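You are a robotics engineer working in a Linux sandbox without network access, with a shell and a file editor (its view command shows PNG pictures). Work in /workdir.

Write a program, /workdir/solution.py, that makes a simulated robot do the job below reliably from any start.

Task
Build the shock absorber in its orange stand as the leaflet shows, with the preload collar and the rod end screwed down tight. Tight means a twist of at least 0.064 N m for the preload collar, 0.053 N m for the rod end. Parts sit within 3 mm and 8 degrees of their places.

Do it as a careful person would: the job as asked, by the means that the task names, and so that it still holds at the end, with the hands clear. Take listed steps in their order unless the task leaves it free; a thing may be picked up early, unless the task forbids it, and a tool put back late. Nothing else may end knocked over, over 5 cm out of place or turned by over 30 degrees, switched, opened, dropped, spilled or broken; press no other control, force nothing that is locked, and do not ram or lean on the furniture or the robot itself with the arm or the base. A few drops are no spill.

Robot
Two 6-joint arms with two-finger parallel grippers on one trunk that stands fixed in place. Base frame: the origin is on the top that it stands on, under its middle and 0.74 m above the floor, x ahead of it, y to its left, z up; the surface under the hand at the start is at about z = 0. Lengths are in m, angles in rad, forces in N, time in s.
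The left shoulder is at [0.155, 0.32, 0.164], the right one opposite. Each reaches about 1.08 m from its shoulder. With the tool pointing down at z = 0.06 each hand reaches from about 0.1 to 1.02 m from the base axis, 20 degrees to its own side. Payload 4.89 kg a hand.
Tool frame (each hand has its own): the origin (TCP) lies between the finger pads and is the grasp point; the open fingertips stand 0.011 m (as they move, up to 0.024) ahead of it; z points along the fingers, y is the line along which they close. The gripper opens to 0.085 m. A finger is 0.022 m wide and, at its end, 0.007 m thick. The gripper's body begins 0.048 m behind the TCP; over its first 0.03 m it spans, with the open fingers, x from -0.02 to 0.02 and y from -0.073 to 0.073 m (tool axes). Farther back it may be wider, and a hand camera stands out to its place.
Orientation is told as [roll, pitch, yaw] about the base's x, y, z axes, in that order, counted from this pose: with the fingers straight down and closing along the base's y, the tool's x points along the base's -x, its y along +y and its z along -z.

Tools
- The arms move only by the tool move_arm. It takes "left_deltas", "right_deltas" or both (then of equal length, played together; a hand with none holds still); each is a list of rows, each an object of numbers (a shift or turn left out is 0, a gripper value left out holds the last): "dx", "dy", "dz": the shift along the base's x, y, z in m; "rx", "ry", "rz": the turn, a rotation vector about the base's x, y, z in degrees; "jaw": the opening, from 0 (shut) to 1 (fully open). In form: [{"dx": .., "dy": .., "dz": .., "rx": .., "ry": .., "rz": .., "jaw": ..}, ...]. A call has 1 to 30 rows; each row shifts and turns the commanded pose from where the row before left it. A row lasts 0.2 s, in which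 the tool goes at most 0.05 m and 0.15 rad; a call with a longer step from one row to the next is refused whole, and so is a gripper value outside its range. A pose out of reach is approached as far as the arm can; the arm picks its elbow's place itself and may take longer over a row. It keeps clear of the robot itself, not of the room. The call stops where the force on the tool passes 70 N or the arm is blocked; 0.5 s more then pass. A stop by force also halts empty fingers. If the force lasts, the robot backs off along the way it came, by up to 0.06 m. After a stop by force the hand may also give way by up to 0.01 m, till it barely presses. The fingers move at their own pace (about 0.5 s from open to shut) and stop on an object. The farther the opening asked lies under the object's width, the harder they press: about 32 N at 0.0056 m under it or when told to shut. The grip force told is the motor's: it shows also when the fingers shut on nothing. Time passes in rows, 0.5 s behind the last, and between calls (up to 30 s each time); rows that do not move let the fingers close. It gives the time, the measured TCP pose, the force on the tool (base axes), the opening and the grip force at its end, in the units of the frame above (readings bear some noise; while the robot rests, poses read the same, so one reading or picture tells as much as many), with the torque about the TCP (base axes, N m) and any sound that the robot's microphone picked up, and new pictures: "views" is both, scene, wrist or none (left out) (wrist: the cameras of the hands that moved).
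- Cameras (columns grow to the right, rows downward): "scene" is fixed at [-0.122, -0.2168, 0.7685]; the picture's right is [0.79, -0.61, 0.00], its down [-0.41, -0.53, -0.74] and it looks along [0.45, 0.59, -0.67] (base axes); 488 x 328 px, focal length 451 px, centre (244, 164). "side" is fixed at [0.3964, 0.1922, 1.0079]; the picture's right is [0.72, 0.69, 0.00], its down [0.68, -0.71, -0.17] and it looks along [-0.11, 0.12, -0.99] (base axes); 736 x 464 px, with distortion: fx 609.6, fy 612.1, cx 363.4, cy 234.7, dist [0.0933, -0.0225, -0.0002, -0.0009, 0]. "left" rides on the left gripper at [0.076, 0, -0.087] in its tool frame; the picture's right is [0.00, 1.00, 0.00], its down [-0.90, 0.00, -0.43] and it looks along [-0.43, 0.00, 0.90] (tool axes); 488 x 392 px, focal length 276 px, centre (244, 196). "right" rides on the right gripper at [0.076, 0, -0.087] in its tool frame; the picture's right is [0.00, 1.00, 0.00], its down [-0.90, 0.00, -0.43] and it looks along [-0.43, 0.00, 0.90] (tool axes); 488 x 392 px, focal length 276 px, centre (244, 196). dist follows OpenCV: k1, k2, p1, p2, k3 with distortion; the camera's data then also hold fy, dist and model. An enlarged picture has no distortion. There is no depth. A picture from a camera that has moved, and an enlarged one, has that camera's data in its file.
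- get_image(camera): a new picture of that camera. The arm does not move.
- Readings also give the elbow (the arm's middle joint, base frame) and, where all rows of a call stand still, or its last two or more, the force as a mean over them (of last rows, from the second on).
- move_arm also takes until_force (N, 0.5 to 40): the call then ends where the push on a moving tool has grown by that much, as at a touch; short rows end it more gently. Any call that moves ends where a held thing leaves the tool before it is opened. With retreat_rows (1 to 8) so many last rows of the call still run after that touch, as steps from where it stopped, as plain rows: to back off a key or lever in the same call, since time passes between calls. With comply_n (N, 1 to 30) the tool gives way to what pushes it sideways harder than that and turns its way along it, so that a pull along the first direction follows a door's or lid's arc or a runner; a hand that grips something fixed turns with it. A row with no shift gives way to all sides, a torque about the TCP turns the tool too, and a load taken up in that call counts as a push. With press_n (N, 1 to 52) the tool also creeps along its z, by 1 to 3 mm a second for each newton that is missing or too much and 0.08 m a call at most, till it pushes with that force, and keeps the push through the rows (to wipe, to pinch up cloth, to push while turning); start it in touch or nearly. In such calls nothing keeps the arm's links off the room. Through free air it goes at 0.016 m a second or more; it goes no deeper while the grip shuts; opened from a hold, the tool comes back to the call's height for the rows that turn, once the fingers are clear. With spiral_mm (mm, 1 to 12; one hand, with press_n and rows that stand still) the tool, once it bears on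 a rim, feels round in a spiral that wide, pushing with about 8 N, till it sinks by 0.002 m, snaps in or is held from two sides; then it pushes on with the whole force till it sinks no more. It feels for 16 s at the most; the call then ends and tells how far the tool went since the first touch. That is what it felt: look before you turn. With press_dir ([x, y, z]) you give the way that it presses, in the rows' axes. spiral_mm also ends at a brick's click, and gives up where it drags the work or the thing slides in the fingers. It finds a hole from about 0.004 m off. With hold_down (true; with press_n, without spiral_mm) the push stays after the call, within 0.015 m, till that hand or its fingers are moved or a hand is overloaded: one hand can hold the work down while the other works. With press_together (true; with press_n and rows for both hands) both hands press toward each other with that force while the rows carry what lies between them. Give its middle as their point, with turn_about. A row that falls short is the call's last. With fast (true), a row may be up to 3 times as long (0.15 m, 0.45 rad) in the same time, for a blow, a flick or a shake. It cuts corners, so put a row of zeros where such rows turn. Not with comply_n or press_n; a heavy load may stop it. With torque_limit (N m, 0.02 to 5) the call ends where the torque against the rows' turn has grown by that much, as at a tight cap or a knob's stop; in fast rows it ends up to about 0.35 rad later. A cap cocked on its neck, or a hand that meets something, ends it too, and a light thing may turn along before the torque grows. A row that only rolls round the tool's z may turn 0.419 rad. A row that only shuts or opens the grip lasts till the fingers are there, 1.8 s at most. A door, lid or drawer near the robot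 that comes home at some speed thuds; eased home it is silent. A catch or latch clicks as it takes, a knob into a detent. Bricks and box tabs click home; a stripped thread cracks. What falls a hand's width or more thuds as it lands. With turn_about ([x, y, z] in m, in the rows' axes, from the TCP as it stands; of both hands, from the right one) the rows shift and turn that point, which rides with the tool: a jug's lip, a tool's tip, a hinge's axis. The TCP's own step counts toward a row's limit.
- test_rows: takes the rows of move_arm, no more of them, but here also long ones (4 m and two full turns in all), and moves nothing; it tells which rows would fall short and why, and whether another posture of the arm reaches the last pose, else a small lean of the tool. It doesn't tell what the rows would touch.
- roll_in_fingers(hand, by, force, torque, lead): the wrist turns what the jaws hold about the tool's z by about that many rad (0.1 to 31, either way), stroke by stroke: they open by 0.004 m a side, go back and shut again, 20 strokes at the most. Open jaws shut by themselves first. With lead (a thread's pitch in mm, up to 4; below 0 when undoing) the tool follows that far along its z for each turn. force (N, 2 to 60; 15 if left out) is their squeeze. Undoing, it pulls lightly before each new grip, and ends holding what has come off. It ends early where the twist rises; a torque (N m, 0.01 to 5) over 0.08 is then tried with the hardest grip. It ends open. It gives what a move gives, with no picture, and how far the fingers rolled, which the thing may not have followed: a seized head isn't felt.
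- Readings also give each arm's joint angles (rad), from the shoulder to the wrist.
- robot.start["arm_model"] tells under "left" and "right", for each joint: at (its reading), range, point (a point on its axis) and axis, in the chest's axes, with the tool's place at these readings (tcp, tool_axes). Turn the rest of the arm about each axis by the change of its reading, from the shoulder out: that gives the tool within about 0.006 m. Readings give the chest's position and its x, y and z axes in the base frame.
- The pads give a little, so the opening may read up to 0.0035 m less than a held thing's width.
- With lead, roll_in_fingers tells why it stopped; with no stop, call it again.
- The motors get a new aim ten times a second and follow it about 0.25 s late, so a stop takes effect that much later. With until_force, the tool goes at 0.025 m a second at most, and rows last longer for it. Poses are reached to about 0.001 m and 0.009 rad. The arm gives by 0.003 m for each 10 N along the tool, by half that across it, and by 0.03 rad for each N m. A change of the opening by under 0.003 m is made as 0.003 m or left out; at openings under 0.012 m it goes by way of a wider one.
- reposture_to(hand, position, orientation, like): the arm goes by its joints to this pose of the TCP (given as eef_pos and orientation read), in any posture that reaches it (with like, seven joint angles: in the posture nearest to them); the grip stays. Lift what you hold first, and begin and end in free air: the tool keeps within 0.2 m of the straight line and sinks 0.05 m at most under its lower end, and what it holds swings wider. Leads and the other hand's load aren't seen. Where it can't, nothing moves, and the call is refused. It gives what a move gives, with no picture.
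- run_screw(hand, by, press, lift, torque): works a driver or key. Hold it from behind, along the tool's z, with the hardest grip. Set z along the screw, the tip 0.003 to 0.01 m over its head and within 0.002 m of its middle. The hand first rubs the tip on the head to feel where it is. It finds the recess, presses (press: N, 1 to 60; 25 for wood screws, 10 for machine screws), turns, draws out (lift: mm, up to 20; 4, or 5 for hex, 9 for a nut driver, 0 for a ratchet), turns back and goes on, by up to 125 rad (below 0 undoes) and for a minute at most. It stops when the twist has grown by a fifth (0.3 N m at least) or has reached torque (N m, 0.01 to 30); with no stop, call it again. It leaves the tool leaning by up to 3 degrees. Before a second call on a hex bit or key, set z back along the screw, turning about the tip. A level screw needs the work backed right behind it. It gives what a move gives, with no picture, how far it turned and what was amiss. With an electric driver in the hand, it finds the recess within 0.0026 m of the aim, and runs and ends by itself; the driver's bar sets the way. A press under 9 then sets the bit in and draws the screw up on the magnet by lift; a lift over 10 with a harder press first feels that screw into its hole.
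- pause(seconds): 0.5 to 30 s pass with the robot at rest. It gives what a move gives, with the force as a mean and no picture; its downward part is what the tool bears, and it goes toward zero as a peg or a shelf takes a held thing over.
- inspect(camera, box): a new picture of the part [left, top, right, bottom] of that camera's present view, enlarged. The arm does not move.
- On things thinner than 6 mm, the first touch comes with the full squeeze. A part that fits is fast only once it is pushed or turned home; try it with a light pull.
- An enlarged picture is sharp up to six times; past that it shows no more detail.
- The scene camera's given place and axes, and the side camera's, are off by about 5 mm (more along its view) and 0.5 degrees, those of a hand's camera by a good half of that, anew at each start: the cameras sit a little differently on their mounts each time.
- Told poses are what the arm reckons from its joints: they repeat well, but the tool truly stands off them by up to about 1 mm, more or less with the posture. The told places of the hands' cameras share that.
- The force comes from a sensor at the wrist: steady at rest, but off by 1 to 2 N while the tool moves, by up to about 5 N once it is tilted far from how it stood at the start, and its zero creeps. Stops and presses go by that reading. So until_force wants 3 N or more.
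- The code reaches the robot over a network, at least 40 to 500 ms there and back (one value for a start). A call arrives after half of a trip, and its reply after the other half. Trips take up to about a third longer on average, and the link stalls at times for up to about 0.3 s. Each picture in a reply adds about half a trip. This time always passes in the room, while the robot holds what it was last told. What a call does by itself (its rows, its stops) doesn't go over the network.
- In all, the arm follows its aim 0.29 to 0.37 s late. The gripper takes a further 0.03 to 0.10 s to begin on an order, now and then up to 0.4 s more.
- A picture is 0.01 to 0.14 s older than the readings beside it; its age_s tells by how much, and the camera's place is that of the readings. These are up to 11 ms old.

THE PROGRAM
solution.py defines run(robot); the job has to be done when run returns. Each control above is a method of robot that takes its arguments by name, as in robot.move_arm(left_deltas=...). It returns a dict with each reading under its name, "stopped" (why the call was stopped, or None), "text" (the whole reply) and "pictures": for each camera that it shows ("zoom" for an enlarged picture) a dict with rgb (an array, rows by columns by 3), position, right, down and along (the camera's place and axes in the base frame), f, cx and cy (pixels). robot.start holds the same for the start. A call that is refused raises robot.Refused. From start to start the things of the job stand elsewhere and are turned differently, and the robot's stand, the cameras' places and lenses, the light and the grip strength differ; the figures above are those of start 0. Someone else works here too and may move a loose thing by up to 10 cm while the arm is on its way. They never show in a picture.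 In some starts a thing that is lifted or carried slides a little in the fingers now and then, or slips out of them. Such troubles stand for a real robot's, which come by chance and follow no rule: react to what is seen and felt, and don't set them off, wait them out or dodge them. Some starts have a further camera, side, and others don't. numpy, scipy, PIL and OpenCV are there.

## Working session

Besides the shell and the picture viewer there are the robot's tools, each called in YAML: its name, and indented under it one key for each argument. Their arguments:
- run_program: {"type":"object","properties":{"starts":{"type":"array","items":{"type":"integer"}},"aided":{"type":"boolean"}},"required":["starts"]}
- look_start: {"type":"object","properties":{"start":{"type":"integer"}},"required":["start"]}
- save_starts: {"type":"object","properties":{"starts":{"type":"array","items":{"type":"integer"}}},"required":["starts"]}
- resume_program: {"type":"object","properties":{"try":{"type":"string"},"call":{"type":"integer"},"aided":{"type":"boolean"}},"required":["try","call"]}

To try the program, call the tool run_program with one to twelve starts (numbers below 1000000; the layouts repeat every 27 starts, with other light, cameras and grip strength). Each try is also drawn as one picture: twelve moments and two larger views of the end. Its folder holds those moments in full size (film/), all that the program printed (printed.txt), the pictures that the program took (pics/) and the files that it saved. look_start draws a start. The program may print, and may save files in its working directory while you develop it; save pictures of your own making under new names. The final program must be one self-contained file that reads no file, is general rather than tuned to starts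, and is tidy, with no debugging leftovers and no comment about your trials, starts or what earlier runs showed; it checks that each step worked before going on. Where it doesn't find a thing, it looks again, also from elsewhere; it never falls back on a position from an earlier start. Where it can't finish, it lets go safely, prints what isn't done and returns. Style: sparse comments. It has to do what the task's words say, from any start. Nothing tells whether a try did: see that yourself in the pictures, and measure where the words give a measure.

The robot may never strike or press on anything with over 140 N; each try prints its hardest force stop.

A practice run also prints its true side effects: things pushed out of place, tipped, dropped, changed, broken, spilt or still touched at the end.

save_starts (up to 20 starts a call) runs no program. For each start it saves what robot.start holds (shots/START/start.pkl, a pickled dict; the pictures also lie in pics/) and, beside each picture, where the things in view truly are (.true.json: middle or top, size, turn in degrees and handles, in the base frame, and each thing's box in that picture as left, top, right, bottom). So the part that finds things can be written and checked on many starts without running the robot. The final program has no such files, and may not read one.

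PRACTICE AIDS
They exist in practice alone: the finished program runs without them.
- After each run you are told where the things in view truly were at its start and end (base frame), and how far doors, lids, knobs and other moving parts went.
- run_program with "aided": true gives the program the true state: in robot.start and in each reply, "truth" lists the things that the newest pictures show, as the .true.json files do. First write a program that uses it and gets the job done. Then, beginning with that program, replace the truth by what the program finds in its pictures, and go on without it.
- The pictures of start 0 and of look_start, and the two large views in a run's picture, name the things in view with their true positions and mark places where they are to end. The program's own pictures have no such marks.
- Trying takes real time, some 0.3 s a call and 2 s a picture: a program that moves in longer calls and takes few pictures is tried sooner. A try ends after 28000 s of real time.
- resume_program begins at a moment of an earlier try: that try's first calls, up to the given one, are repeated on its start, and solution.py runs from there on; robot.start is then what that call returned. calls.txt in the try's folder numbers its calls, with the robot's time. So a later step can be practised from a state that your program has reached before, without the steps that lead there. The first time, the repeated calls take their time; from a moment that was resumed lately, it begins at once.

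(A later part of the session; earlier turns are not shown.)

```bash
cd /workdir; cat dev/pic.py dev/chart.py dev/shape.py
```

```text
# ---------------------------------------------------------------- pictures

class Picture:
    """A hand camera's picture; lens is the camera's shift and turn from its told place, in the tool's axes."""

    def __init__(self, shot, tool, lens):
        self.shot, self.tool, self.rgb = shot, tool, np.ascontiguousarray(shot['rgb'])
        self.f, self.centre = shot['f'], np.array([shot['cx'], shot['cy']]) - 0.5
        self.correct(lens)

    def correct(self, lens):
        told = np.column_stack([self.shot[k] for k in ('right', 'down', 'along')])
        self.eye, self.axes = self.shot['position'] + self.tool @ lens[:3], turn(self.tool @ lens[3:]) @ told

    def project(self, P):
        d = (P - self.eye) @ self.axes
        return self.centre + self.f * d[..., :2] / np.maximum(d[..., 2:], 0.01)

    def scale(self, P):
        """Pixels to the metre at P."""
        return self.f / np.maximum((P - self.eye) @ self.axes[:, 2], 0.01)

    def ray(self, pixel):
        return unit(self.axes @ np.r_[pixel - self.centre, self.f])


def likeness(rgb, colour):
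    """How strongly each pixel shows a colour, from 0 to about 1."""
    r, g, b = np.moveaxis(rgb.astype(np.float32), -1, 0)
    high, low = np.maximum(np.maximum(r, g), b), np.minimum(np.minimum(r, g), b)
    if colour == 'white':
        return np.clip(2 * low - high, 0, None) / 255
    if colour == 'black':
        return np.clip(1 - (r + high) / 255, 0, None)
    excess = {'red': r - g - 2 * np.maximum(g - b, 0), 'orange': 4 * np.minimum(0.66 * r - g, g - b),
              'yellow': g - b - 1.5 * np.abs(r - g), 'green': 1.5 * (g - np.maximum(r, b)),
              'blue': 1.5 * (b - np.maximum(r, g)) - 0.2 * b}[colour]
    return np.clip(excess / (high + 25), 0, 1)


def in_sight(eye, P, solids):
    rays = eye + (P - eye)[:, None] * np.linspace(0, 1, 60)[:, None]
    return np.minimum.reduce([s(rays) for s in solids]).min(1) > 0


class Chart:
    """A whole picture laid flat on the table."""
    CELL = 0.0015

    def __init__(self, picture, jaw, middle, hiding):
        self.picture, self.hiding = picture, hiding
        self.corner = np.array([middle[0] - 0.36, middle[1] - 0.54, 0.006])
        self.P = self.place(np.moveaxis(np.mgrid[:480, :720], 0, -1))
        free = np.pad(np.ones(np.array(picture.rgb.shape[:2]) - 4, np.uint8), 2)
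        for ball in hand_balls(jaw)[:-8]:
            at = picture.eye + picture.tool @ (ball[:3] - CAMERA_AT)
            cv2.circle(free, picture.project(at).astype(int), int(1.2 * ball[3] * picture.scale(at)), 0, -1)
        pixels = picture.project(self.P).astype(np.float32)
        self.rgb = cv2.remap(picture.rgb, pixels, None, cv2.INTER_LINEAR, borderMode=cv2.BORDER_REPLICATE)
        steep = unit(picture.eye - self.P)[..., 2] > 0.6
        self.seen = (cv2.remap(free, pixels, None, cv2.INTER_NEAREST) > 0) & steep
        self.ground = cv2.medianBlur(self.rgb, 45).astype(np.float32) + 8

    def place(self, cells):
        return self.corner + self.CELL * cells @ np.eye(2, 3)

    def shows(self, P):
        cells = ((P - self.corner)[:, :2].T / self.CELL).round()
        seen = ndimage.map_coordinates(cv2.erode(self.seen.astype(np.uint8), np.ones((11, 11))), cells, order=0) > 0
        return seen & in_sight(self.picture.eye, P, self.hiding)

    def strength(self, colour):
        ratio = np.log((self.rgb + 8.0) / self.ground).astype(np.float32)
        if colour == 'white':
            return np.clip(ratio.min(-1), 0, 1) * np.clip(1 - 4 * np.ptp(self.rgb, axis=-1) / (self.rgb.max(-1) + 8.0), 0, 1)
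        if colour == 'black':
            return np.clip(-ratio[..., 0], 0, 1) * (np.ptp(self.rgb, axis=-1) < 0.45 * self.rgb.max(-1) + 8)
        return likeness(self.rgb, colour)

    def spots(self, colour, radius):
        """Patches of a colour that are about so large, as (strength, place), strongest first."""
        strength = self.strength(colour) * self.seen
        inner = cv2.GaussianBlur(strength, (0, 0), 0.7 * radius / self.CELL)
        peak = inner - cv2.GaussianBlur(strength, (0, 0), 1.8 * radius / self.CELL)
        cells = np.argwhere((peak == cv2.dilate(peak, np.ones((15, 15)))) & (peak > 0.015))
        P, values = self.place(cells), peak[tuple(cells.T)]
        shown = self.shows(P)
        return sorted(zip(values[shown], P[shown]), key=lambda spot: -spot[0])

    def patches(self, colour):
        """The outlines of all that has a strong colour, as (middle, yaw, length, width)."""
        mask = ((likeness(self.rgb, colour) > 0.25) & self.seen).astype(np.uint8)
        mask = cv2.morphologyEx(mask, cv2.MORPH_CLOSE, np.ones((5, 5)))
        found = []
        for contour in cv2.findContours(mask.T.copy(), cv2.RETR_EXTERNAL, cv2.CHAIN_APPROX_SIMPLE)[0]:
            middle, size, yaw = cv2.minAreaRect(contour)
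            if min(size) > 4:
                found.append((self.place(np.array(middle)), rad(yaw), *(self.CELL * np.array(size))))
        return found

    def paper_edge(self):
        """Points where, going ahead, the table gives way to something light and broad."""
        light = cv2.GaussianBlur(self.rgb.min(-1).astype(np.float32) + 8, (0, 0), 1)
        before = ndimage.maximum_filter1d(light, 15, axis=0, origin=7)
        after = np.minimum(ndimage.maximum_filter1d(light, 5, axis=0, origin=-2), self.ground.min(-1)[np.r_[12:480, [479] * 12]])
        step = np.log(after[4:] / before[:-4]) * cv2.erode(self.seen.astype(np.uint8), np.ones((9, 3)))[2:-2]
        P = self.P[2:-2][(step > 0.2) & (step == ndimage.maximum_filter1d(step, 15, axis=0))][::2]
        return P[in_sight(self.picture.eye, P, self.hiding)] * [1, 1, 0]


def leaflet_foot(P):
    """The ends of the longest straight run among the points, drawn out to a leaflet's width."""
    best = P[:0]
    for yaw in rad(np.arange(-35, 35, 0.5)) if len(P) else ():
        ahead = P @ level(yaw)
        order = np.sort(ahead)
        first = order[np.argmax(np.searchsorted(order, order + 0.01) - np.arange(len(order)))]
        on = P[(ahead >= first) & (ahead <= first + 0.01)]
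        if len(on) > len(best):
            best, along = on, level(yaw + np.pi / 2)
    if len(best) < 30:
        return None
    order = np.sort((best - best.mean(0)) @ along)
    last = np.searchsorted(order, order + 0.43)
    first = np.argmax(last - np.arange(len(order)))
    low, high = order[first], order[last[first] - 1]
    spare = max(0.42 - (high - low), 0.005)
    return best.mean(0) + (low - spare) * along, best.mean(0) + (high + spare) * along


# ---------------------------------------------------------------- shapes

def rings(*profile):
    """Points of the circles (radius, height) round the z axis; in mm, returned in m."""
    a = np.linspace(0, 2 * np.pi, 48, endpoint=False)
    return np.vstack([np.column_stack([r * np.cos(a), r * np.sin(a), z + 0 * a]) for r, z in profile]) / 1000


def across(points):
    """Rings laid on their side to make the rod end's eye, with its bore along y."""
    return points[:, [0, 2, 1]] + 0.0213 * UP


class Shape:
    """Convex pieces that give the silhouette, the two rims of a bore, and other rims seen from above or below.

    seat is the height of its foot on the stack; hold is the place on its axis for the fingers.
    """

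    def __init__(self, name, colour, pieces, bore=(), above=(), below=(), seat=0.0, hold=0.009, either_way=False):
        self.name, self.colour, self.pieces, self.bore = name, colour, pieces, bore
        self.rims = [(rings(c), UP) for c in above] + [(rings(c), -UP) for c in below]
        self.seat, self.hold, self.either_way = seat, hold, either_way
        self.points = np.vstack(pieces)
        self.height, self.width = self.points[:, 2].max(), 2 * pieces[0][:, 0].max()


def bore(radius, low, high):
    return [rings((radius, low)), rings((radius, high))]


def spring(name, colour, length, **rest):
    return Shape(name, colour, [rings((12.3, 0), (13.3, 1), (13.3, length - 1), (12.3, length))],
                 bore(11.3, 1, length - 1), either_way=True, **rest)


COLLAR = Shape('preload collar', 'red', [rings((14.8, 0), (14.8, 8.5)), rings((11.4, 8.5), (11.4, 12.5))],
               bore(10.3, 0, 12.5), [(14.6, 8.5)], [(14.6, 0)], seat=0.0442)
SHORT_SPRING = spring('short spring', 'yellow', 18, seat=0.049, hold=0.011)
COUPLER = Shape('spring coupler', 'white', [rings((14.2, 3.6), (14.2, 9.4)), rings((11, 0), (11, 13))],
                bore(10.5, 0, 13), [(14.2, 9.4)], [(14.2, 3.6)], seat=0.0635, either_way=True)
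BUMP_STOP = Shape('bump stop', 'green', [rings((6.5, 0), (6.5, 8.5), (5, 13))],
                  bore(2.2, 0, 12.7), [(5, 13)], [(6.5, 0)], seat=0.092, hold=0.008)
LONG_SPRING = spring('long spring', 'blue', 46, seat=0.073, hold=0.026)
SEAT = Shape('spring seat', 'black', [rings((14.2, 3), (14.2, 8.2), (3, 12)), rings((11.3, 0), (11.3, 3))],
             bore(2.2, 0, 12), [(14.2, 8.2)], [(11.3, 0), (14.2, 3)], seat=0.1155)
ROD_END = Shape('rod end', 'black',
                [rings((5, 0), (5, 10.4)), rings((4.4, 10.4), (4.4, 18)), across(rings((6, -3.3), (6, 3.3)))],
                [across(rim) for rim in bore(3, -3.4, 3.4)], seat=0.1318, hold=0.0065)
PARTS = [COLLAR, SHORT_SPRING, COUPLER, BUMP_STOP, LONG_SPRING, SEAT, ROD_END]
STAND = Shape('stand', 'orange', [np.vstack([rings((5, 0), (5, 6)) + [x, y, 0] for x in (-0.025, 0.025)
                                             for y in (-0.037, 0.037)])])
CAP = Shape('cap', 'red', [rings((7.5, 0), (7.5, 6.7))], above=[(7.5, 6.7)], seat=0.085)
ROD_TIP = Shape('rod', 'white', [rings((2, -1.5), (2, -0.5))], seat=0.135)


class Loop:
    """The convex outline of some points in a picture, as evenly spread points with their normals."""

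    def __init__(self, picture, P):
        hull = cv2.convexHull(picture.project(P).astype(np.float32), returnPoints=False)[:, 0]
        P = P[np.r_[hull, hull[0]]]
        corners = picture.project(P)
        sides = np.diff(corners, axis=0)
        self.sides = unit(sides[:, ::-1] * [1, -1] + 1e-9)
        self.offsets = (self.sides * corners[:-1]).sum(1)
        way = np.r_[0, np.cumsum(np.linalg.norm(sides, axis=1))]
        at = np.linspace(0, way[-1], int(way[-1] / picture.scale(P[0]) / 0.0012) + 12, endpoint=False)
        self.points = np.column_stack([np.interp(at, way, c) for c in P.T])
        self.pixels, self.normals = picture.project(self.points), self.sides[np.searchsorted(way, at, 'right') - 1]
        self.shown = np.ones(len(at), bool)

    def covers(self, other):
        return (other.pixels @ self.sides.T - self.offsets).max(1) < 0


class Pose:
    """Where a shape's origin is and how it is turned."""

    def __init__(self, shape, p, R=np.eye(3), match=0.0):
        self.shape, self.p, self.R, self.match = shape, np.array(p, float), R, match
        self.axis = R[:, 2]
        self.middle = self.p + self.axis * shape.height / 2

    def place(self, points):
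        return self.p + points @ self.R.T

    def moved(self, shift, spin=np.zeros(3)):
        """Shifted, and turned about its middle."""
        return Pose(self.shape, self.middle + shift + turn(spin) @ (self.p - self.middle), turn(spin) @ self.R, self.match)

    def on_tool(self, p, R):
        """This pose, given in the tool's frame, with the tool at p, R."""
        return Pose(self.shape, p + R @ self.p, R @ self.R, self.match)

    def in_tool(self, p, R):
        return self.on_tool(-R.T @ p, R.T)

    def foot(self):
        return self.place(self.shape.points)[:, 2].min()

    def lean(self, heading):
        """The angle from upright to the axis, toward the heading."""
        return np.arctan2(self.axis @ level(heading), self.axis[2])

    def outline(self, picture):
        """Points along the edges that the picture would show, with their normals in the picture."""
        shape, to_eye = self.shape, unit(picture.eye - self.middle) @ self.R
        loops = [Loop(picture, self.place(piece)) for piece in shape.pieces]
        for loop, other in permutations(loops, 2):
            loop.shown &= ~other.covers(loop)
        loops += [Loop(picture, self.place(rim)) for rim, facing in shape.rims if facing @ to_eye > 0.3]
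        facing = unit(shape.bore[1][0] - shape.bore[0][0]) @ to_eye if shape.bore else 0
        if abs(facing) > 0.3:
            far, near = (Loop(picture, self.place(rim)) for rim in shape.bore[::1 if facing > 0 else -1])
            far.shown = near.covers(far) & (shape is not ROD_END)
            loops += [near, far]
        return np.vstack([p.points[p.shown] for p in loops]), np.vstack([p.normals[p.shown] for p in loops])


def sample(image, pixels):
    return cv2.remap(image, pixels.astype(np.float32), None, cv2.INTER_LINEAR)


class Edges:
    """The sharp edges of a picture that border on one colour."""

    def __init__(self, picture, colour, hiding=()):
        self.picture, self.hiding = picture, hiding
        light = np.log(picture.rgb.astype(np.float32) + 12)
        sharp = cv2.GaussianBlur(light, (0, 0), 1.3) - 0.8 * cv2.GaussianBlur(light, (0, 0), 4)
        self.dy, self.dx = np.gradient(sharp, axis=(0, 1))
        self.grain = 3 * np.median(np.linalg.norm(self.dx, axis=-1)) + 0.004
        own = np.clip(likeness(cv2.GaussianBlur(picture.rgb, (0, 0), 1), colour) / 0.3, 0.1, 1)
        self.own = cv2.GaussianBlur(cv2.dilate(own, np.ones((9, 9))), (0, 0), 1.5)

    def strength(self, dx, dy, nx, ny):
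        along, aside = (np.linalg.norm(v, axis=-1) for v in (dx * nx + dy * ny, dy * nx - dx * ny))
        return np.maximum(along - aside, 0) / self.grain

    def search(self, poses, reach, keep=3):
        """The best of the poses, each slid across the line of sight to where it matches best."""
        picture, found = self.picture, []
        pad = int(reach * picture.scale(poses[0].middle) / 2) + 1
        maps = []
        for a in np.arange(12) * np.pi / 12:
            s = self.strength(self.dx, self.dy, np.float32(np.cos(a)), np.float32(np.sin(a)))
            s = cv2.GaussianBlur(cv2.dilate(s * s / (s * s + 1) * self.own, np.ones((3, 3))), (0, 0), 1.5)
            maps.append(np.pad(s[::2, ::2], 2 * pad))
        for pose in poses:
            P, N = pose.outline(picture)
            ways = np.round(np.arctan2(N[:, 1], N[:, 0]) / np.pi * 12).astype(int) % 12
            total = np.zeros((2 * pad + 1,) * 2, np.float32)
            for (u, v), way in zip(np.round(picture.project(P) / 2).astype(int) + pad, ways):
                window = maps[way][max(v, 0):v + 2 * pad + 1, max(u, 0):u + 2 * pad + 1]
                if window.shape == total.shape:
                    total += window
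            shift = 2 * (np.array(np.unravel_index(total.argmax(), total.shape))[::-1] - pad)
            found.append((total.max() / len(P), pose, shift))
        return [(pose, shift) for _, pose, shift in sorted(found, key=lambda f: -f[0])[:keep]]

    def profiles(self, pose, width):
        """The outline's points and normals, steps outward from them (m), and the edges met at each step."""
        P, N = pose.outline(self.picture)
        if self.hiding:
            clear = in_sight(self.picture.eye, P, self.hiding)
            P, N = (P[clear], N[clear]) if clear.mean() > 0.2 else (P, N)
        scale = self.picture.scale(P)
        steps = np.linspace(-1, 1, 33) * max(width, 1.5 / scale.mean())
        pixels = self.picture.project(P)[:, None] + N[:, None] * (steps * scale[:, None])[..., None]
        s = self.strength(sample(self.dx, pixels), sample(self.dy, pixels), N[:, :1, None], N[:, 1:, None])
        return P, N, steps, s, sample(self.own, pixels)

    def offsets(self, pose, width):
        """For each outline point, how far outward the strongest edge near it lies, and its weight."""
        P, N, steps, s, own = self.profiles(pose, width)
        best = np.arange(len(P)), (s * own * (1 - 0.6 * (steps / steps[-1]) ** 2)).argmax(1)
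        return P, N, steps[best[1]], s[best] ** 2 / (s[best] ** 2 + 1) * own[best]

    def support(self, pose):
        """The share of the outline that lies right on an edge."""
        _, _, steps, s, own = self.profiles(pose, 0.001)
        ridge = s == ndimage.maximum_filter1d(s, 7, axis=1)
        firm = s * s / (s * s + 1 + 0.05 * s.max(1, keepdims=True) ** 2)
        return (ridge * firm * own * np.exp(-(steps / 0.0004) ** 2)).max(1).mean()


FREE = np.eye(6)
ON_TABLE, ANYWHERE = FREE[[0, 1, 5]], FREE[:3]


def refine(pose, views, freedom):
    """Fits the pose to the edges of the views; the rows of freedom are the shifts and turns allowed."""
    for width in (0.0012, 0.0012, 0.0008, 0.0006, 0.0004):
        rows, gaps, weights = [], [], []
        for view in views:
            P, N, gap, weight = view.offsets(pose, width)
            outward = unit(np.cross(np.cross(view.picture.eye - P, N @ view.picture.axes[:, :2].T), view.picture.eye - P))
            rows.append(np.hstack([outward, np.cross(P - pose.middle, outward) / 0.02]) @ freedom.T)
            gaps.append(gap)
            weights.append(weight)
        rows, gaps, weights = np.vstack(rows), np.hstack(gaps), np.hstack(weights)
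        step = np.zeros(len(freedom))
        for _ in range(4):
            w = weights / (1 + ((gaps - rows @ step) / (0.3 * width)) ** 2)
            step = np.linalg.solve((rows.T * w) @ rows + 0.03 * np.eye(len(step)), rows.T @ (w * gaps))
        pose = pose.moved((step @ freedom)[:3], (step @ freedom)[3:] / 0.02)
    pose.match = np.mean([view.support(pose) for view in views])
    return pose


def match(edges, poses, reach, freedom=ON_TABLE):
    """The best fit to the picture, starting from any of the poses within reach of their places."""
    picture, fits = edges.picture, []
    for pose, shift in edges.search(poses, reach, 4):
        ray = picture.ray(picture.project(pose.middle) + shift)
        ways = np.column_stack([freedom[0, :3], freedom[1, :3], -ray])
        fits.append(refine(pose.moved(ways[:, :2] @ np.linalg.solve(ways, picture.eye - pose.middle)[:2]), [edges], freedom))
    return max(fits, key=lambda pose: pose.match)


def resting(shape, at, axis, floor=0.0):
    """The shape with its axis that way, its middle over a place and its lowest point on the floor."""
    side = unit(np.cross(UP, axis)) if abs(axis[2]) < 0.999 else level(0)
    R = np.column_stack([side, np.cross(axis, side), axis])
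    p = at - axis * shape.height / 2
    return Pose(shape, [p[0], p[1], floor - (shape.points @ R[2]).min()], R)


def lying(shape, at, floor=0.0):
    slope = -0.085 if shape is ROD_END else 0.0
    return [resting(shape, at, unit(level(a) + slope * UP), floor)
            for a in rad(np.arange(0, 180 if shape.either_way else 360, 10))]


def identify(edges, shape, at):
    """The part as it rests near a place: standing, upside down or lying."""
    fits = [match(edges, lying(shape, at), 0.02)]
    if shape is not ROD_END:
        fits += [match(edges, [resting(shape, at, axis)], 0.02) for axis in (UP, -UP)[:2 - shape.either_way]]
    log('identify', shape.name, np.round([f.match for f in fits], 2))
    return max(fits, key=lambda pose: pose.match + 0.04 * (pose.axis[2] > 0.9))
```

```bash
cd /workdir; ls runs | tail -12; grep -n "rod end" runs/029_start4/log.txt | head -3; awk '/identify rod end/{f=1} f' runs/029_start4/log.txt | cut -c1-260 | head -70
```

```text
027_start49
027_start51
028_start1
028_start18
029_start0
029_start1
029_start13
029_start18
029_start2
029_start3
029_start4
029_start5
114:245   524 identify rod end [0.63]
115:245   524 peer <rod end [ 214.3 -116.7    4.8] ax [-0.91 -0.41 -0.08] m 0.63 err [ 0.3  0.3 -0.2] tilt 95> 
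117:247   529 hover <rod end [ 213.2 -116.7    4.8] ax [-0.91 -0.41 -0.08] m 0.72 err [-0.8  0.3 -0.2] tilt 95> 
245   524 identify rod end [0.63]
245   524 peer <rod end [ 214.3 -116.7    4.8] ax [-0.91 -0.41 -0.08] m 0.63 err [ 0.3  0.3 -0.2] tilt 95> 
245   524 grasp left True [24.1299 53.    ] None
247   529 hover <rod end [ 213.2 -116.7    4.8] ax [-0.91 -0.41 -0.08] m 0.72 err [-0.8  0.3 -0.2] tilt 95> 
247   529 both <rod end [ 213.3 -116.9    3.9] ax [-0.9  -0.4  -0.16] m 0.69 err [-0.7  0.1 -1.1] tilt 95>
252   537 grip 0.0116 26.7 [ 0.0003 -0.001  -0.0001]
253   539 rod end heading 0.41000000000000014 147.64960417646506
256   546 held <rod end [300.5 -30.2 158.9] ax [-0.01 -0.01  1.  ] m 0.74 err [ 1.5 -1.2 -1.1] tilt 1>  <rod end [299.1 -29.2 161.2] ax [-0.   -0.01  1.  ] m 0.72 err [ 0.1 -0.2  1.2] tilt 1>
259   551 lowered True [-0.0003  0.0002  0.1338] 0.1318 [ 0.7 -0.2  0.6]
262   553 held <rod end [298.5 -29.4 160.3] ax [0. 0. 1.] m 0.75 err [ 1.5 -0.4 -1.7] tilt 0>  <rod end [298.5 -29.7 160.2] ax [0. 0. 1.] m 0.74 err [ 1.5 -0.7 -1.8] tilt 0>
265   558 lowered True [0.0002 0.     0.1337] 0.1318 [-0.3 -0.5  0.9]
268   561 held <rod end [298.7 -29.4 160.8] ax [0. 0. 1.] m 0.76 err [ 0.7 -0.4 -1.2] tilt 0>  <rod end [298.8 -29.6 160.8] ax [0. 0. 1.] m 0.75 err [ 0.8 -0.6 -1.2] tilt 0>
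271   566 lowered True [-0.0014  0.0009  0.1337] 0.1318 [0.  0.  0.2]
274   568 held <rod end [299.1 -30.2 160.4] ax [ 0. -0.  1.] m 0.74 err [ 1.1 -0.2 -1.6] tilt 1>  <rod end [299.5 -30.1 160.4] ax [ 0.01 -0.    1.  ] m 0.76 err [ 1.5 -0.1 -1.6] tilt 1>
277   573 lowered False [ 0.0007 -0.0014  0.1304] 0.1318 [ 0.2 -0.1  2.6]
280   576 held <rod end [299.5 -30.1 160.8] ax [ 0.   -0.01  1.  ] m 0.71 err [ 1.5 -1.1 -1.2] tilt 0>  <rod end [299.2 -29.9 160.8] ax [ 0. -0.  1.] m 0.74 err [ 1.2 -0.9 -1.2] tilt 0>
283   580 lowered True [-0.0032  0.0017  0.1442] 0.1318 [ 0.8 -0.7  1.4]
286   582 held <rod end [299.1 -29.2 160.7] ax [0.01 0.   1.  ] m 0.75 err [ 1.1 -1.2 -1.3] tilt 1>  <rod end [298.5 -29.1 160.4] ax [ 0.01 -0.    1.  ] m 0.71 err [ 0.5 -1.1 -1.6] tilt 1>
289   586 lowered True [ 0.0035 -0.0025  0.1446] 0.1318 [0.6 0.2 0.7]
290   587 TROUBLE it would not go over the rod
292   595 set down [0.2146 0.0409 0.    ] [-160.   53.] [ 0.9385  0.3344 -0.0857] 0.0
298   606 stack <rod end [300.3 -28.5 141. ] ax [0. 0. 1.] m 0.13 err [ 85.3 -74.5 128. ] tilt 91> 
298   606 side None
301   609 identify rod end [0.73]
301   609 peer <rod end [216.1  41.5   4.8] ax [ 0.95  0.31 -0.08] m 0.73 err [ 1.1 -4.5 -8.2] tilt 91> 
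301   609 grasp left True [197.921  53.   ] None
303   613 hover <rod end [213.   45.9   4.8] ax [ 0.92  0.38 -0.08] m 0.73 err [-2.  -0.1 -8.2] tilt 91> 
303   613 both <rod end [213.2  46.    5.5] ax [0.93 0.38 0.  ] m 0.46 err [-1.8 -0.  -7.5] tilt 91>
307   619 TROUBLE the fingers came down on something
311   627 stack <rod end [298.6 -30.2 142.8] ax [0. 0. 1.] m 0.13 err [ 84.6 -75.2 129.8] tilt 91> 
311   627 side None
314   629 identify rod end [0.72]
314   629 peer <rod end [215.9  40.5   4.8] ax [ 0.95  0.3  -0.08] m 0.72 err [ 1.9 -4.5 -8.2] tilt 91> 
314   629 grasp left True [197.6419  53.    ] None
314   629 TROUBLE there is no free way for the arm
318   634 stack <rod end [298.6 -30.1 142.9] ax [0. 0. 1.] m 0.14 err [ 84.6 -75.1 129.9] tilt 91> 
318   634 side None
321   636 identify rod end [0.73]
321   636 peer <rod end [215.9  40.5   4.8] ax [ 0.95  0.3  -0.08] m 0.73 err [ 1.9 -4.5 -8.2] tilt 91> 
321   636 grasp left True [197.5775  53.    ] None
321   636 TROUBLE there is no free way for the arm
325   640 stack <rod end [298.5 -30.3 142.9] ax [0. 0. 1.] m 0.14 err [ 84.5 -75.3 129.9] tilt 91> 
325   640 side None
328   643 identify rod end [0.74]
328   643 peer <rod end [215.9  40.5   4.8] ax [ 0.95  0.3  -0.08] m 0.74 err [ 1.9 -4.5 -8.2] tilt 91> 
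328   643 grasp left True [197.5442  53.    ] None
328   643 TROUBLE there is no free way for the arm
332   647 stack <rod end [295.7 -33.1 146.7] ax [0. 0. 1.] m 0.14 err [ 81.7 -78.1 133.7] tilt 91> 
332   647 side None
335   649 identify rod end [0.74]
335   649 peer <rod end [215.8  40.6   4.8] ax [ 0.95  0.3  -0.08] m 0.74 err [ 1.8 -4.4 -8.2] tilt 91> 
335   649 grasp left True [197.5717  53.    ] None
335   649 TROUBLE there is no free way for the arm
339   654 stack <rod end [298.6 -30.2 142.4] ax [0. 0. 1.] m 0.14 err [ 84.6 -75.2 129.4] tilt 91> 
339   654 side None
342   656 identify rod end [0.74]
342   656 peer <rod end [215.8  40.6   4.8] ax [ 0.95  0.3  -0.08] m 0.74 err [ 1.8 -4.4 -8.2] tilt 91> 
342   656 grasp left True [197.3974  53.    ] None
342   656 TROUBLE there is no free way for the arm
346   660 stack <rod end [298.7 -30.1 142.6] ax [0. 0. 1.] m 0.13 err [ 84.7 -75.1 129.6] tilt 91> 
346   660 side None
349   662 identify rod end [0.75]
349   662 peer <rod end [215.6  40.8   4.8] ax [ 0.95  0.3  -0.08] m 0.75 err [ 1.6 -4.2 -8.2] tilt 91> 
349   662 grasp left True [197.5496  53.    ] None
351   667 hover <rod end [212.2  45.    4.8] ax [ 0.92  0.37 -0.08] m 0.74 err [-1.8 -0.  -8.2] tilt 91> 
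351   667 both <rod end [212.3  44.8   4.1] ax [ 0.94  0.35 -0.05] m 0.47 err [-1.7 -0.2 -8.9] tilt 91>
355   673 TROUBLE the fingers came down on something
359   681 stack <rod end [298.5 -30.2 143.3] ax [0. 0. 1.] m 0.15 err [ 84.5 -75.2 130.3] tilt 91> 
359   681 side None
362   683 identify rod end [0.72]
```

```bash
cd /workdir; cut -c1-240 runs/029_start13/log.txt | head -80; cat summ.txt | head -40
```

```text
  5    11 stand <stand [251.6 218.7   3. ] ax [0. 0. 1.] m 0.59 yaw 0.5 err [ 1.6 -1.3] tilt 0>
 13    25 leaflet (array([0.4317, 0.1791, 0.    ]), array([0.4242, 0.6106, 0.    ]))
 13    25 swing right -175.0 180.0 22
 15    31 cap <cap [251.4 220.9  88.4] ax [0. 0. 1.] m 0.83 err [1.4 0.9] tilt 0> 
 18    41 cap <cap [248.  219.6  88.4] ax [0. 0. 1.] m 0.85 err [-2.  -0.4] tilt 0> 
 20    46 cap <cap [250.6 218.5  88.4] ax [0. 0. 1.] m 0.84 err [ 0.6 -1.5] tilt 0> 
 22    50 cap <cap [248.  219.2  88.4] ax [0. 0. 1.] m 0.70 err [-2.  -0.8] tilt 0> 
 24    56 cap <cap [251.7 219.5  88.4] ax [0. 0. 1.] m 0.69 err [ 1.7 -0.5] tilt 0> 
 26    60 cap <cap [251.9 218.6  88.4] ax [0. 0. 1.] m 0.67 err [ 1.9 -1.4] tilt 0> 
 26    60 lens [ 0.6388  1.5763 -0.0345 -0.6708  0.4222 -0.4633 -1.5871 -0.683  -0.2586] [-0.1193  0.0226  0.1032  0.064   0.047  -0.0727 -0.0838  0.0128 -0.1573 -0.1192  0.2814  0.0748]
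 28    64 stand <stand [249.9 220.4   3. ] ax [0. 0. 1.] m 0.76 yaw 0.3 err [-0.1  0.4] tilt 0>
 29    64 tip <rod [249.5 220.1 134.8] ax [0. 0. 1.] m 0.77 err [-0.5  0.1] tilt 0> 
 32    69 identify preload collar [0.39 0.61 0.51]
 32    69 peer <preload collar [369.9 253.4   6.2] ax [0. 0. 1.] m 0.61 err [-0.1  0.4  0.3] tilt 0> 
 32    69 grasp right True [-40.   38.6] None
 34    77 hover <preload collar [369.9 253.7   6.3] ax [0. 0. 1.] m 0.70 err [-0.1  0.7  0.3] tilt 0> 
 34    77 both <preload collar [369.9 253.6   5.9] ax [-0.02  0.04  1.  ] m 0.71 err [-0.1  0.6 -0.1] tilt 0>
 39    87 grip 0.0295 33.2 [-0.0005 -0.0006  0.0001]
 41    92 SOUND ['heard: thud']
 41    92 STOP stopped in row 12 (right hand): the held thing left the tool; the commanded pose is now the measured one
 41    92 TROUBLE it slipped out of the fingers
 45    99 tip <rod [249.6 220.3 134.8] ax [0. 0. 1.] m 0.75 err [-0.4  0.3] tilt 0> 
 45    99 stack <preload collar [250.5 218.   45.6] ax [0. 0. 1.] m 0.30 err [-87.5  -5.   39.6] tilt 180> 
 47   105 aside <preload collar [249.6 220.3  50.4] ax [0. 0. 1.] m 0.00 err [-88.4  -2.7  44.4] tilt 180> 
 47   105 side None
 50   108 identify preload collar [0.12 0.1  0.09]
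 50   108 peer <preload collar [355.2 240.1   6.2] ax [0. 0. 1.] m 0.10 err [17.2 17.1  0.3] tilt 180> 
 53   112 identify preload collar [0.41 0.54 0.61]
 53   112 peer <preload collar [338.3 224.2   6.2] ax [ 0.  0. -1.] m 0.61 err [0.3 1.2 0.3] tilt 180> 
 53   112 grasp right True [-60.   0.] 0.0
 55   117 hover <preload collar [338.2 223.7   6.3] ax [ 0.  0. -1.] m 0.68 err [0.2 0.7 0.3] tilt 180> 
 55   117 both <preload collar [338.  224.1   5.7] ax [-0.02 -0.02 -1.  ] m 0.64 err [ 0.   1.1 -0.3] tilt 180>
 60   126 grip 0.03 33.3 [ 0.0009  0.0002 -0.    ]
 62   130 set down [ 0.3599  0.2204 -0.    ] [-60.   0.] [ 0.  0. -1.] 0.0008831257931559248
 68   143 tip <rod [249.7 219.9 134.8] ax [0. 0. 1.] m 0.76 err [-0.3 -0.1] tilt 0> 
 68   143 stack <preload collar [252.4 219.8  45.2] ax [0. 0. 1.] m 0.31 err [-107.6   -0.2   39.2] tilt 180> 
 70   150 aside <preload collar [249.7 219.9  50.4] ax [0. 0. 1.] m 0.00 err [-110.3   -0.1   44.4] tilt 180> 
 70   150 side None
 73   153 identify preload collar [0.42 0.53 0.64]
 73   153 peer <preload collar [360.  221.1   6.3] ax [ 0.  0. -1.] m 0.64 err [0.  1.1 0.3] tilt 180> 
 73   153 grasp right True [-60.   0.] 0.0
 75   158 hover <preload collar [360.1 220.4   6.3] ax [ 0.  0. -1.] m 0.68 err [0.1 0.4 0.3] tilt 180> 
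 75   158 both <preload collar [359.9 220.8   5.9] ax [-0.   -0.02 -1.  ] m 0.60 err [-0.1  0.8 -0.1] tilt 180>
 80   168 grip 0.03 32.8 [0.0006 0.0004 0.0004]
 82   171 set down [ 0.3599  0.2204 -0.    ] [-60.   0.] [-0.0017 -0.001  -1.    ] 0.0002618270826744498
 88   185 tip <rod [249.5 220.4 134.8] ax [0. 0. 1.] m 0.76 err [-0.5  0.4] tilt 0> 
 88   185 stack <preload collar [250.6 218.   45.4] ax [0. 0. 1.] m 0.31 err [-109.4   -2.    39.4] tilt 180> 
 90   192 aside <preload collar [249.5 220.4  50.4] ax [0. 0. 1.] m 0.00 err [-110.5    0.4   44.4] tilt 180> 
 90   192 side None
 93   194 identify preload collar [0.41 0.52 0.64]
 93   194 peer <preload collar [360.1 220.6   6.2] ax [ 0.  0. -1.] m 0.64 err [0.1 0.6 0.3] tilt 180> 
 93   194 grasp right True [-60.   0.] 0.0
 95   199 hover <preload collar [360.5 220.2   6.3] ax [ 0.  0. -1.] m 0.69 err [0.5 0.2 0.3] tilt 180> 
 95   199 both <preload collar [360.3 220.4   6.4] ax [-0.01 -0.02 -1.  ] m 0.62 err [0.3 0.4 0.4] tilt 180>
100   209 grip 0.03 32.7 [-0.0002  0.0001  0.0003]
102   212 set down [ 0.3599  0.2204 -0.    ] [-60.   0.] [ 0.001  -0.0017 -1.    ] 0.0003607825846993033
108   226 tip <rod [249.6 220.3 134.8] ax [0. 0. 1.] m 0.76 err [-0.4  0.3] tilt 0> 
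108   226 stack <preload collar [252.1 219.3  47.2] ax [0. 0. 1.] m 0.31 err [-107.9   -1.7   41.2] tilt 180> 
110   232 aside <preload collar [249.6 220.3  50.4] ax [0. 0. 1.] m 0.00 err [-110.4   -0.7   44.4] tilt 180> 
110   232 side None
113   235 identify preload collar [0.39 0.53 0.63]
113   235 peer <preload collar [360.2 221.8   6.3] ax [ 0.  0. -1.] m 0.63 err [0.2 0.8 0.3] tilt 180> 
113   235 grasp right True [-60.   0.] 0.0
115   240 hover <preload collar [360.1 221.2   6.3] ax [ 0.  0. -1.] m 0.69 err [0.1 0.2 0.3] tilt 180> 
115   240 both <preload collar [359.8 221.7   5.7] ax [ 0.01 -0.01 -1.  ] m 0.62 err [-0.2  0.7 -0.3] tilt 180>
120   250 grip 0.0295 30.7 [ 0.0009  0.0003 -0.0001]
122   253 set down [ 0.3599  0.2204 -0.    ] [-60.   0.] [-0.0002 -0.0036 -1.    ] 0.0007799948216953359
128   267 tip <rod [249.6 220.4 134.8] ax [0. 0. 1.] m 0.73 err [-0.4  0.4] tilt 0> 
128   267 stack <preload collar [252.1 219.4  48.3] ax [0. 0. 1.] m 0.31 err [-108.9   -1.6   42.3] tilt 180> 
130   274 aside <preload collar [249.6 220.4  50.4] ax [0. 0. 1.] m 0.00 err [-111.4   -0.6   44.4] tilt 180> 
130   274 side None
133   276 identify preload collar [0.4  0.53 0.64]
133   276 peer <preload collar [361.  221.8   6.3] ax [ 0.  0. -1.] m 0.64 err [0.  0.8 0.3] tilt 180> 
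133   276 grasp right True [-60.   0.] 0.0
135   281 hover <preload collar [361.3 221.3   6.3] ax [ 0.  0. -1.] m 0.68 err [0.3 0.3 0.3] tilt 180> 
135   281 both <preload collar [361.3 221.5   6.5] ax [-0.01 -0.02 -1.  ] m 0.60 err [0.3 0.5 0.5] tilt 180>
140   291 grip 0.0295 29.1 [-0.0006  0.0001 -0.0005]
142   294 set down [ 0.3599  0.2204 -0.    ] [-60.   0.] [-0.0026 -0.0015 -1.    ] 0.0011843895565765705
148   308 tip <rod [249.3 220.5 134.8] ax [0. 0. 1.] m 0.80 err [-0.7  0.5] tilt 0> 
148   308 stack <preload collar [252.  220.1  47.1] ax [0. 0. 1.] m 0.30 err [-108.    -0.9   41.1] tilt 180> 
== 0 ['scene', 'right', 'left', 'side'] [0.4322, 0.5884, 0.2948] [0.3829, 0.0641, 0.3296] [0.0, 0.0, 0.0] [0.0001, -0.0, 0.1642]
   bearing rack     [0.205, -0.13, 0.009] [0.122, 0.08, 0.017] -90.0 0 [0.0, 0.017]
   bump stop        [0.159, 0.261, 0.007] [0.013, 0.013, 0.013] -45.0 0 [0.0, 0.013]
   gearbox cover    [0.325, -0.128, 0.016] [0.144, 0.058, 0.033] -87.0 0 [0.0, 0.033]
   leaflet          [0.545, 0.451, 0.133] [0.42, 0.193, 0.265] -84.0 0 [0.0, 0.265]
   long spring      [0.368, 0.243, 0.023] [0.027, 0.027, 0.046] 59.0 0 [0.0, 0.046]
   peg stand        [0.31, 0.13, 0.009] [0.04, 0.04, 0.017] -90.0 0 [0.0, 0.017]
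   preload collar   [0.2, 0.343, 0.006] [0.03, 0.03, 0.012] -35.0 0 [0.0, 0.013]
   rod end          [0.389, 0.289, 0.005] [0.012, 0.01, 0.027] 120.0 95 [-0.002, 0.011]
   shock body       [0.25, 0.32, 0.075] [0.024, 0.024, 0.121] -90.0 0 [0.014, 0.135]
   short spring     [0.317, 0.192, 0.009] [0.027, 0.027, 0.018] -175.0 0 [0.0, 0.018]
   spring coupler   [0.089, 0.308, 0.007] [0.028, 0.028, 0.013] 67.0 0 [0.0, 0.013]
   spring seat      [0.329, 0.316, 0.006] [0.028, 0.028, 0.012] -58.0 0 [0.0, 0.012]
== 1 ['scene', 'right', 'left', 'side'] [0.4668, 0.5078, 0.365] [0.3848, 0.0532, 0.2961] [0.0, 0.0, 0.0] [-0.0, 0.0, 0.1641]
   bearing rack     [0.205, -0.18, 0.009] [0.122, 0.08, 0.017] -90.0 0 [0.0, 0.017]
   bump stop        [0.094, 0.249, 0.007] [0.013, 0.013, 0.013] -74.0 0 [0.0, 0.013]
   gearbox cover    [0.325, -0.178, 0.016] [0.144, 0.058, 0.033] -87.0 0 [0.0, 0.033]
   leaflet          [0.53, 0.405, 0.133] [0.42, 0.193, 0.265] -89.0 0 [0.0, 0.265]
   long spring      [0.376, 0.332, 0.023] [0.027, 0.027, 0.046] 156.0 0 [0.0, 0.046]
   peg stand        [0.31, 0.08, 0.009] [0.04, 0.04, 0.017] -90.0 0 [0.0, 0.017]
   preload collar   [0.245, 0.111, 0.006] [0.03, 0.03, 0.012] 142.0 0 [0.0, 0.013]
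   rod end          [0.306, 0.353, 0.005] [0.012, 0.01, 0.027] 64.0 95 [-0.002, 0.011]
   shock body       [0.25, 0.27, 0.075] [0.024, 0.024, 0.121] -90.0 0 [0.014, 0.135]
   short spring     [0.204, 0.198, 0.009] [0.027, 0.027, 0.018] -9.0 0 [0.0, 0.018]
   spring coupler   [0.191, 0.343, 0.007] [0.028, 0.028, 0.013] 35.0 0 [0.0, 0.013]
   spring seat      [0.172, 0.046, 0.006] [0.028, 0.028, 0.012] -1.0 0 [0.0, 0.012]
== 2 ['scene', 'right', 'left', 'side'] [0.5537, -0.0894, 0.29] [0.4515, -0.5789, 0.2998] [0.0, 0.0, 0.0] [0.0001, -0.0, 0.1639]
   bearing rack     [0.255, -0.58, 0.009] [0.122, 0.08, 0.017] -90.0 0 [0.0, 0.017]
   bump stop        [0.243, -0.208, 0.007] [0.013, 0.013, 0.013] 27.0 0 [0.0, 0.013]
   gearbox cover    [0.375, -0.578, 0.016] [0.144, 0.058, 0.033] -87.0 0 [0.0, 0.033]
   leaflet          [0.595, -0.08, 0.133] [0.42, 0.193, 0.265] -98.0 0 [0.0, 0.265]
   leaflet          [0.619, -0.82, 0.133] [0.42, 0.193, 0.265] -90.0 0 [0.0, 0.265]
   long spring      [0.261, 0.084, 0.023] [0.027, 0.027, 0.046] 160.0 0 [0.0, 0.046]
   peg stand        [0.36, -0.32, 0.009] [0.04, 0.04, 0.017] -90.0 0 [0.0, 0.017]
   preload collar   [0.358, -0.157, 0.006] [0.03, 0.03, 0.012] -23.0 0 [0.0, 0.013]
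   rod end          [0.306, -0.282, 0.005] [0.012, 0.01, 0.027] -32.0 95 [-0.002, 0.011]
   shock body       [0.3, -0.13, 0.075] [0.024, 0.024, 0.121] -90.0 0 [0.014, 0.135]
   short spring     [0.412, -0.295, 0.009] [0.027, 0.027, 0.018] -180.0 0 [0.0, 0.018]
   spring coupler   [0.21, -0.1, 0.007] [0.028, 0.028, 0.013] 160.0 0 [0.0, 0.013]
   spring seat      [0.094, -0.065, 0.006] [0.028, 0.028, 0.012] 105.0 0 [0.0, 0.012]
```

```bash
cd /workdir; awk '/identify rod end/{f=1} f' runs/029_start4/log.txt | cut -c1-260 | sed -n 70,140p; grep -A13 "== 4 " summ.txt; ls runs/029_start4 runs/029_start4/film; cat runs/029_start4/printed.txt | head -30
```

```text
362   683 identify rod end [0.72]
362   683 peer <rod end [215.1  40.3   4.8] ax [ 0.95  0.3  -0.08] m 0.72 err [ 1.1 -4.7 -8.2] tilt 91> 
362   683 grasp left True [197.4677  53.    ] None
362   683 TROUBLE there is no free way for the arm
366   688 stack <rod end [299.1 -29.7 143.1] ax [0. 0. 1.] m 0.14 err [ 85.1 -74.7 130.1] tilt 91> 
366   688 side None
369   690 identify rod end [0.71]
369   690 peer <rod end [215.2  40.4   4.8] ax [ 0.95  0.3  -0.08] m 0.71 err [ 1.2 -4.6 -8.2] tilt 91> 
369   690 grasp left True [197.4055  53.    ] None
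369   690 TROUBLE there is no free way for the arm
373   694 stack <rod end [299.1 -29.6 143.1] ax [0. 0. 1.] m 0.13 err [ 85.1 -74.6 130.1] tilt 91> 
373   694 side None
376   697 identify rod end [0.73]
376   697 peer <rod end [215.1  40.4   4.8] ax [ 0.95  0.3  -0.08] m 0.73 err [ 1.1 -4.6 -8.2] tilt 91> 
376   697 grasp left True [197.6752  53.    ] None
378   701 hover <rod end [211.7  44.9   4.8] ax [ 0.93  0.37 -0.08] m 0.74 err [-2.3 -0.1 -8.2] tilt 91> 
378   701 both <rod end [211.9  44.7   5.1] ax [ 0.93  0.34 -0.1 ] m 0.46 err [-2.1 -0.3 -7.9] tilt 91>
382   707 TROUBLE the fingers came down on something
386   715 stack <rod end [298.9 -29.9 143.1] ax [0. 0. 1.] m 0.13 err [ 85.9 -73.9 130.1] tilt 91> 
386   715 side None
389   718 identify rod end [0.74]
389   718 peer <rod end [214.5  39.2   4.8] ax [ 0.95  0.29 -0.08] m 0.74 err [ 1.5 -4.8 -8.2] tilt 91> 
389   718 grasp left True [196.9426  53.    ] None
389   718 TROUBLE there is no free way for the arm
393   722 stack <rod end [300.4 -28.3 141.4] ax [0. 0. 1.] m 0.13 err [ 87.4 -72.3 128.4] tilt 91> 
393   722 side None
396   724 identify rod end [0.75]
396   724 peer <rod end [214.5  39.2   4.8] ax [ 0.95  0.29 -0.08] m 0.75 err [ 1.5 -4.8 -8.2] tilt 91> 
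396   724 grasp left True [196.8176  53.    ] None
396   724 TROUBLE there is no free way for the arm
400   729 stack <rod end [298.6 -30.2 143.4] ax [0. 0. 1.] m 0.13 err [ 85.6 -74.2 130.4] tilt 91> 
400   729 side None
403   731 identify rod end [0.73]
403   731 peer <rod end [214.7  39.    4.8] ax [ 0.95  0.29 -0.08] m 0.73 err [ 1.7 -5.  -8.2] tilt 91> 
403   731 grasp left True [196.9218  53.    ] None
403   731 TROUBLE there is no free way for the arm
== 4 ['scene', 'right', 'left', 'side'] [0.5599, 0.0338, 0.3402] [0.5752, -0.4531, 0.3921] [0.0, 0.0, 0.0] [-0.0, 0.0, 0.1641]
   bump stop        [0.32, 0.027, 0.007] [0.013, 0.013, 0.013] 12.0 0 [0.0, 0.013]
   gearbox cover    [0.375, -0.478, 0.016] [0.144, 0.058, 0.033] -87.0 0 [0.0, 0.033]
   leaflet          [0.619, -0.72, 0.133] [0.42, 0.193, 0.265] -90.0 0 [0.0, 0.265]
   leaflet          [0.627, 0.112, 0.133] [0.42, 0.193, 0.265] -90.0 0 [0.0, 0.265]
   long spring      [0.454, -0.064, 0.023] [0.027, 0.027, 0.046] 18.0 0 [0.0, 0.046]
   preload collar   [0.23, -0.006, 0.006] [0.03, 0.03, 0.012] 78.0 0 [0.0, 0.013]
   rod end          [0.214, -0.117, 0.005] [0.012, 0.01, 0.027] -66.0 95 [-0.002, 0.011]
   shock body       [0.3, -0.03, 0.075] [0.024, 0.024, 0.121] -90.0 0 [0.014, 0.135]
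   short spring     [0.288, -0.125, 0.009] [0.027, 0.027, 0.018] 17.0 0 [0.0, 0.018]
   spring coupler   [0.297, 0.099, 0.007] [0.028, 0.028, 0.013] 158.0 0 [0.0, 0.013]
   spring seat      [0.494, -0.273, 0.006] [0.028, 0.028, 0.012] 164.0 0 [0.0, 0.012]
== 5 ['scene', 'right', 'left', 'side'] [0.1696, 0.6831, 0.2981] [0.3839, 0.0577, 0.363] [0.0, 0.0, 0.0] [0.0001, -0.0001, 0.1641]
   bearing rack     [0.205, -0.08, 0.009] [0.122, 0.08, 0.017] -90.0 0 [0.0, 0.017]
runs/029_start4:
calls.txt
data.pkl
film
film.png
log.txt
pics
printed.txt
solution.py

runs/029_start4/film:
00_0s.png
01_28s.png
02_64s.png
03_92s.png
04_121s.png
05_157s.png
06_226s.png
07_288s.png
08_371s.png
09_471s.png
10_613s.png
11_731s.png
preload collar: the fingers do not hold it; trying again
rod end: it would not go over the rod; trying again
rod end: the fingers came down on something; trying again
rod end: there is no free way for the arm; trying again
rod end: there is no free way for the arm; trying again
rod end: there is no free way for the arm; trying again
rod end: there is no free way for the arm; trying again
rod end: there is no free way for the arm; trying again
rod end: the fingers came down on something; trying again
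rod end: there is no free way for the arm; trying again
rod end: there is no free way for the arm; trying again
rod end: the fingers came down on something; trying again
rod end: there is no free way for the arm; trying again
rod end: there is no free way for the arm; trying again
rod end: there is no free way for the arm; trying again
Not done: the rod end could not be fitted
calls 403 t 731.0 cpu 24
```

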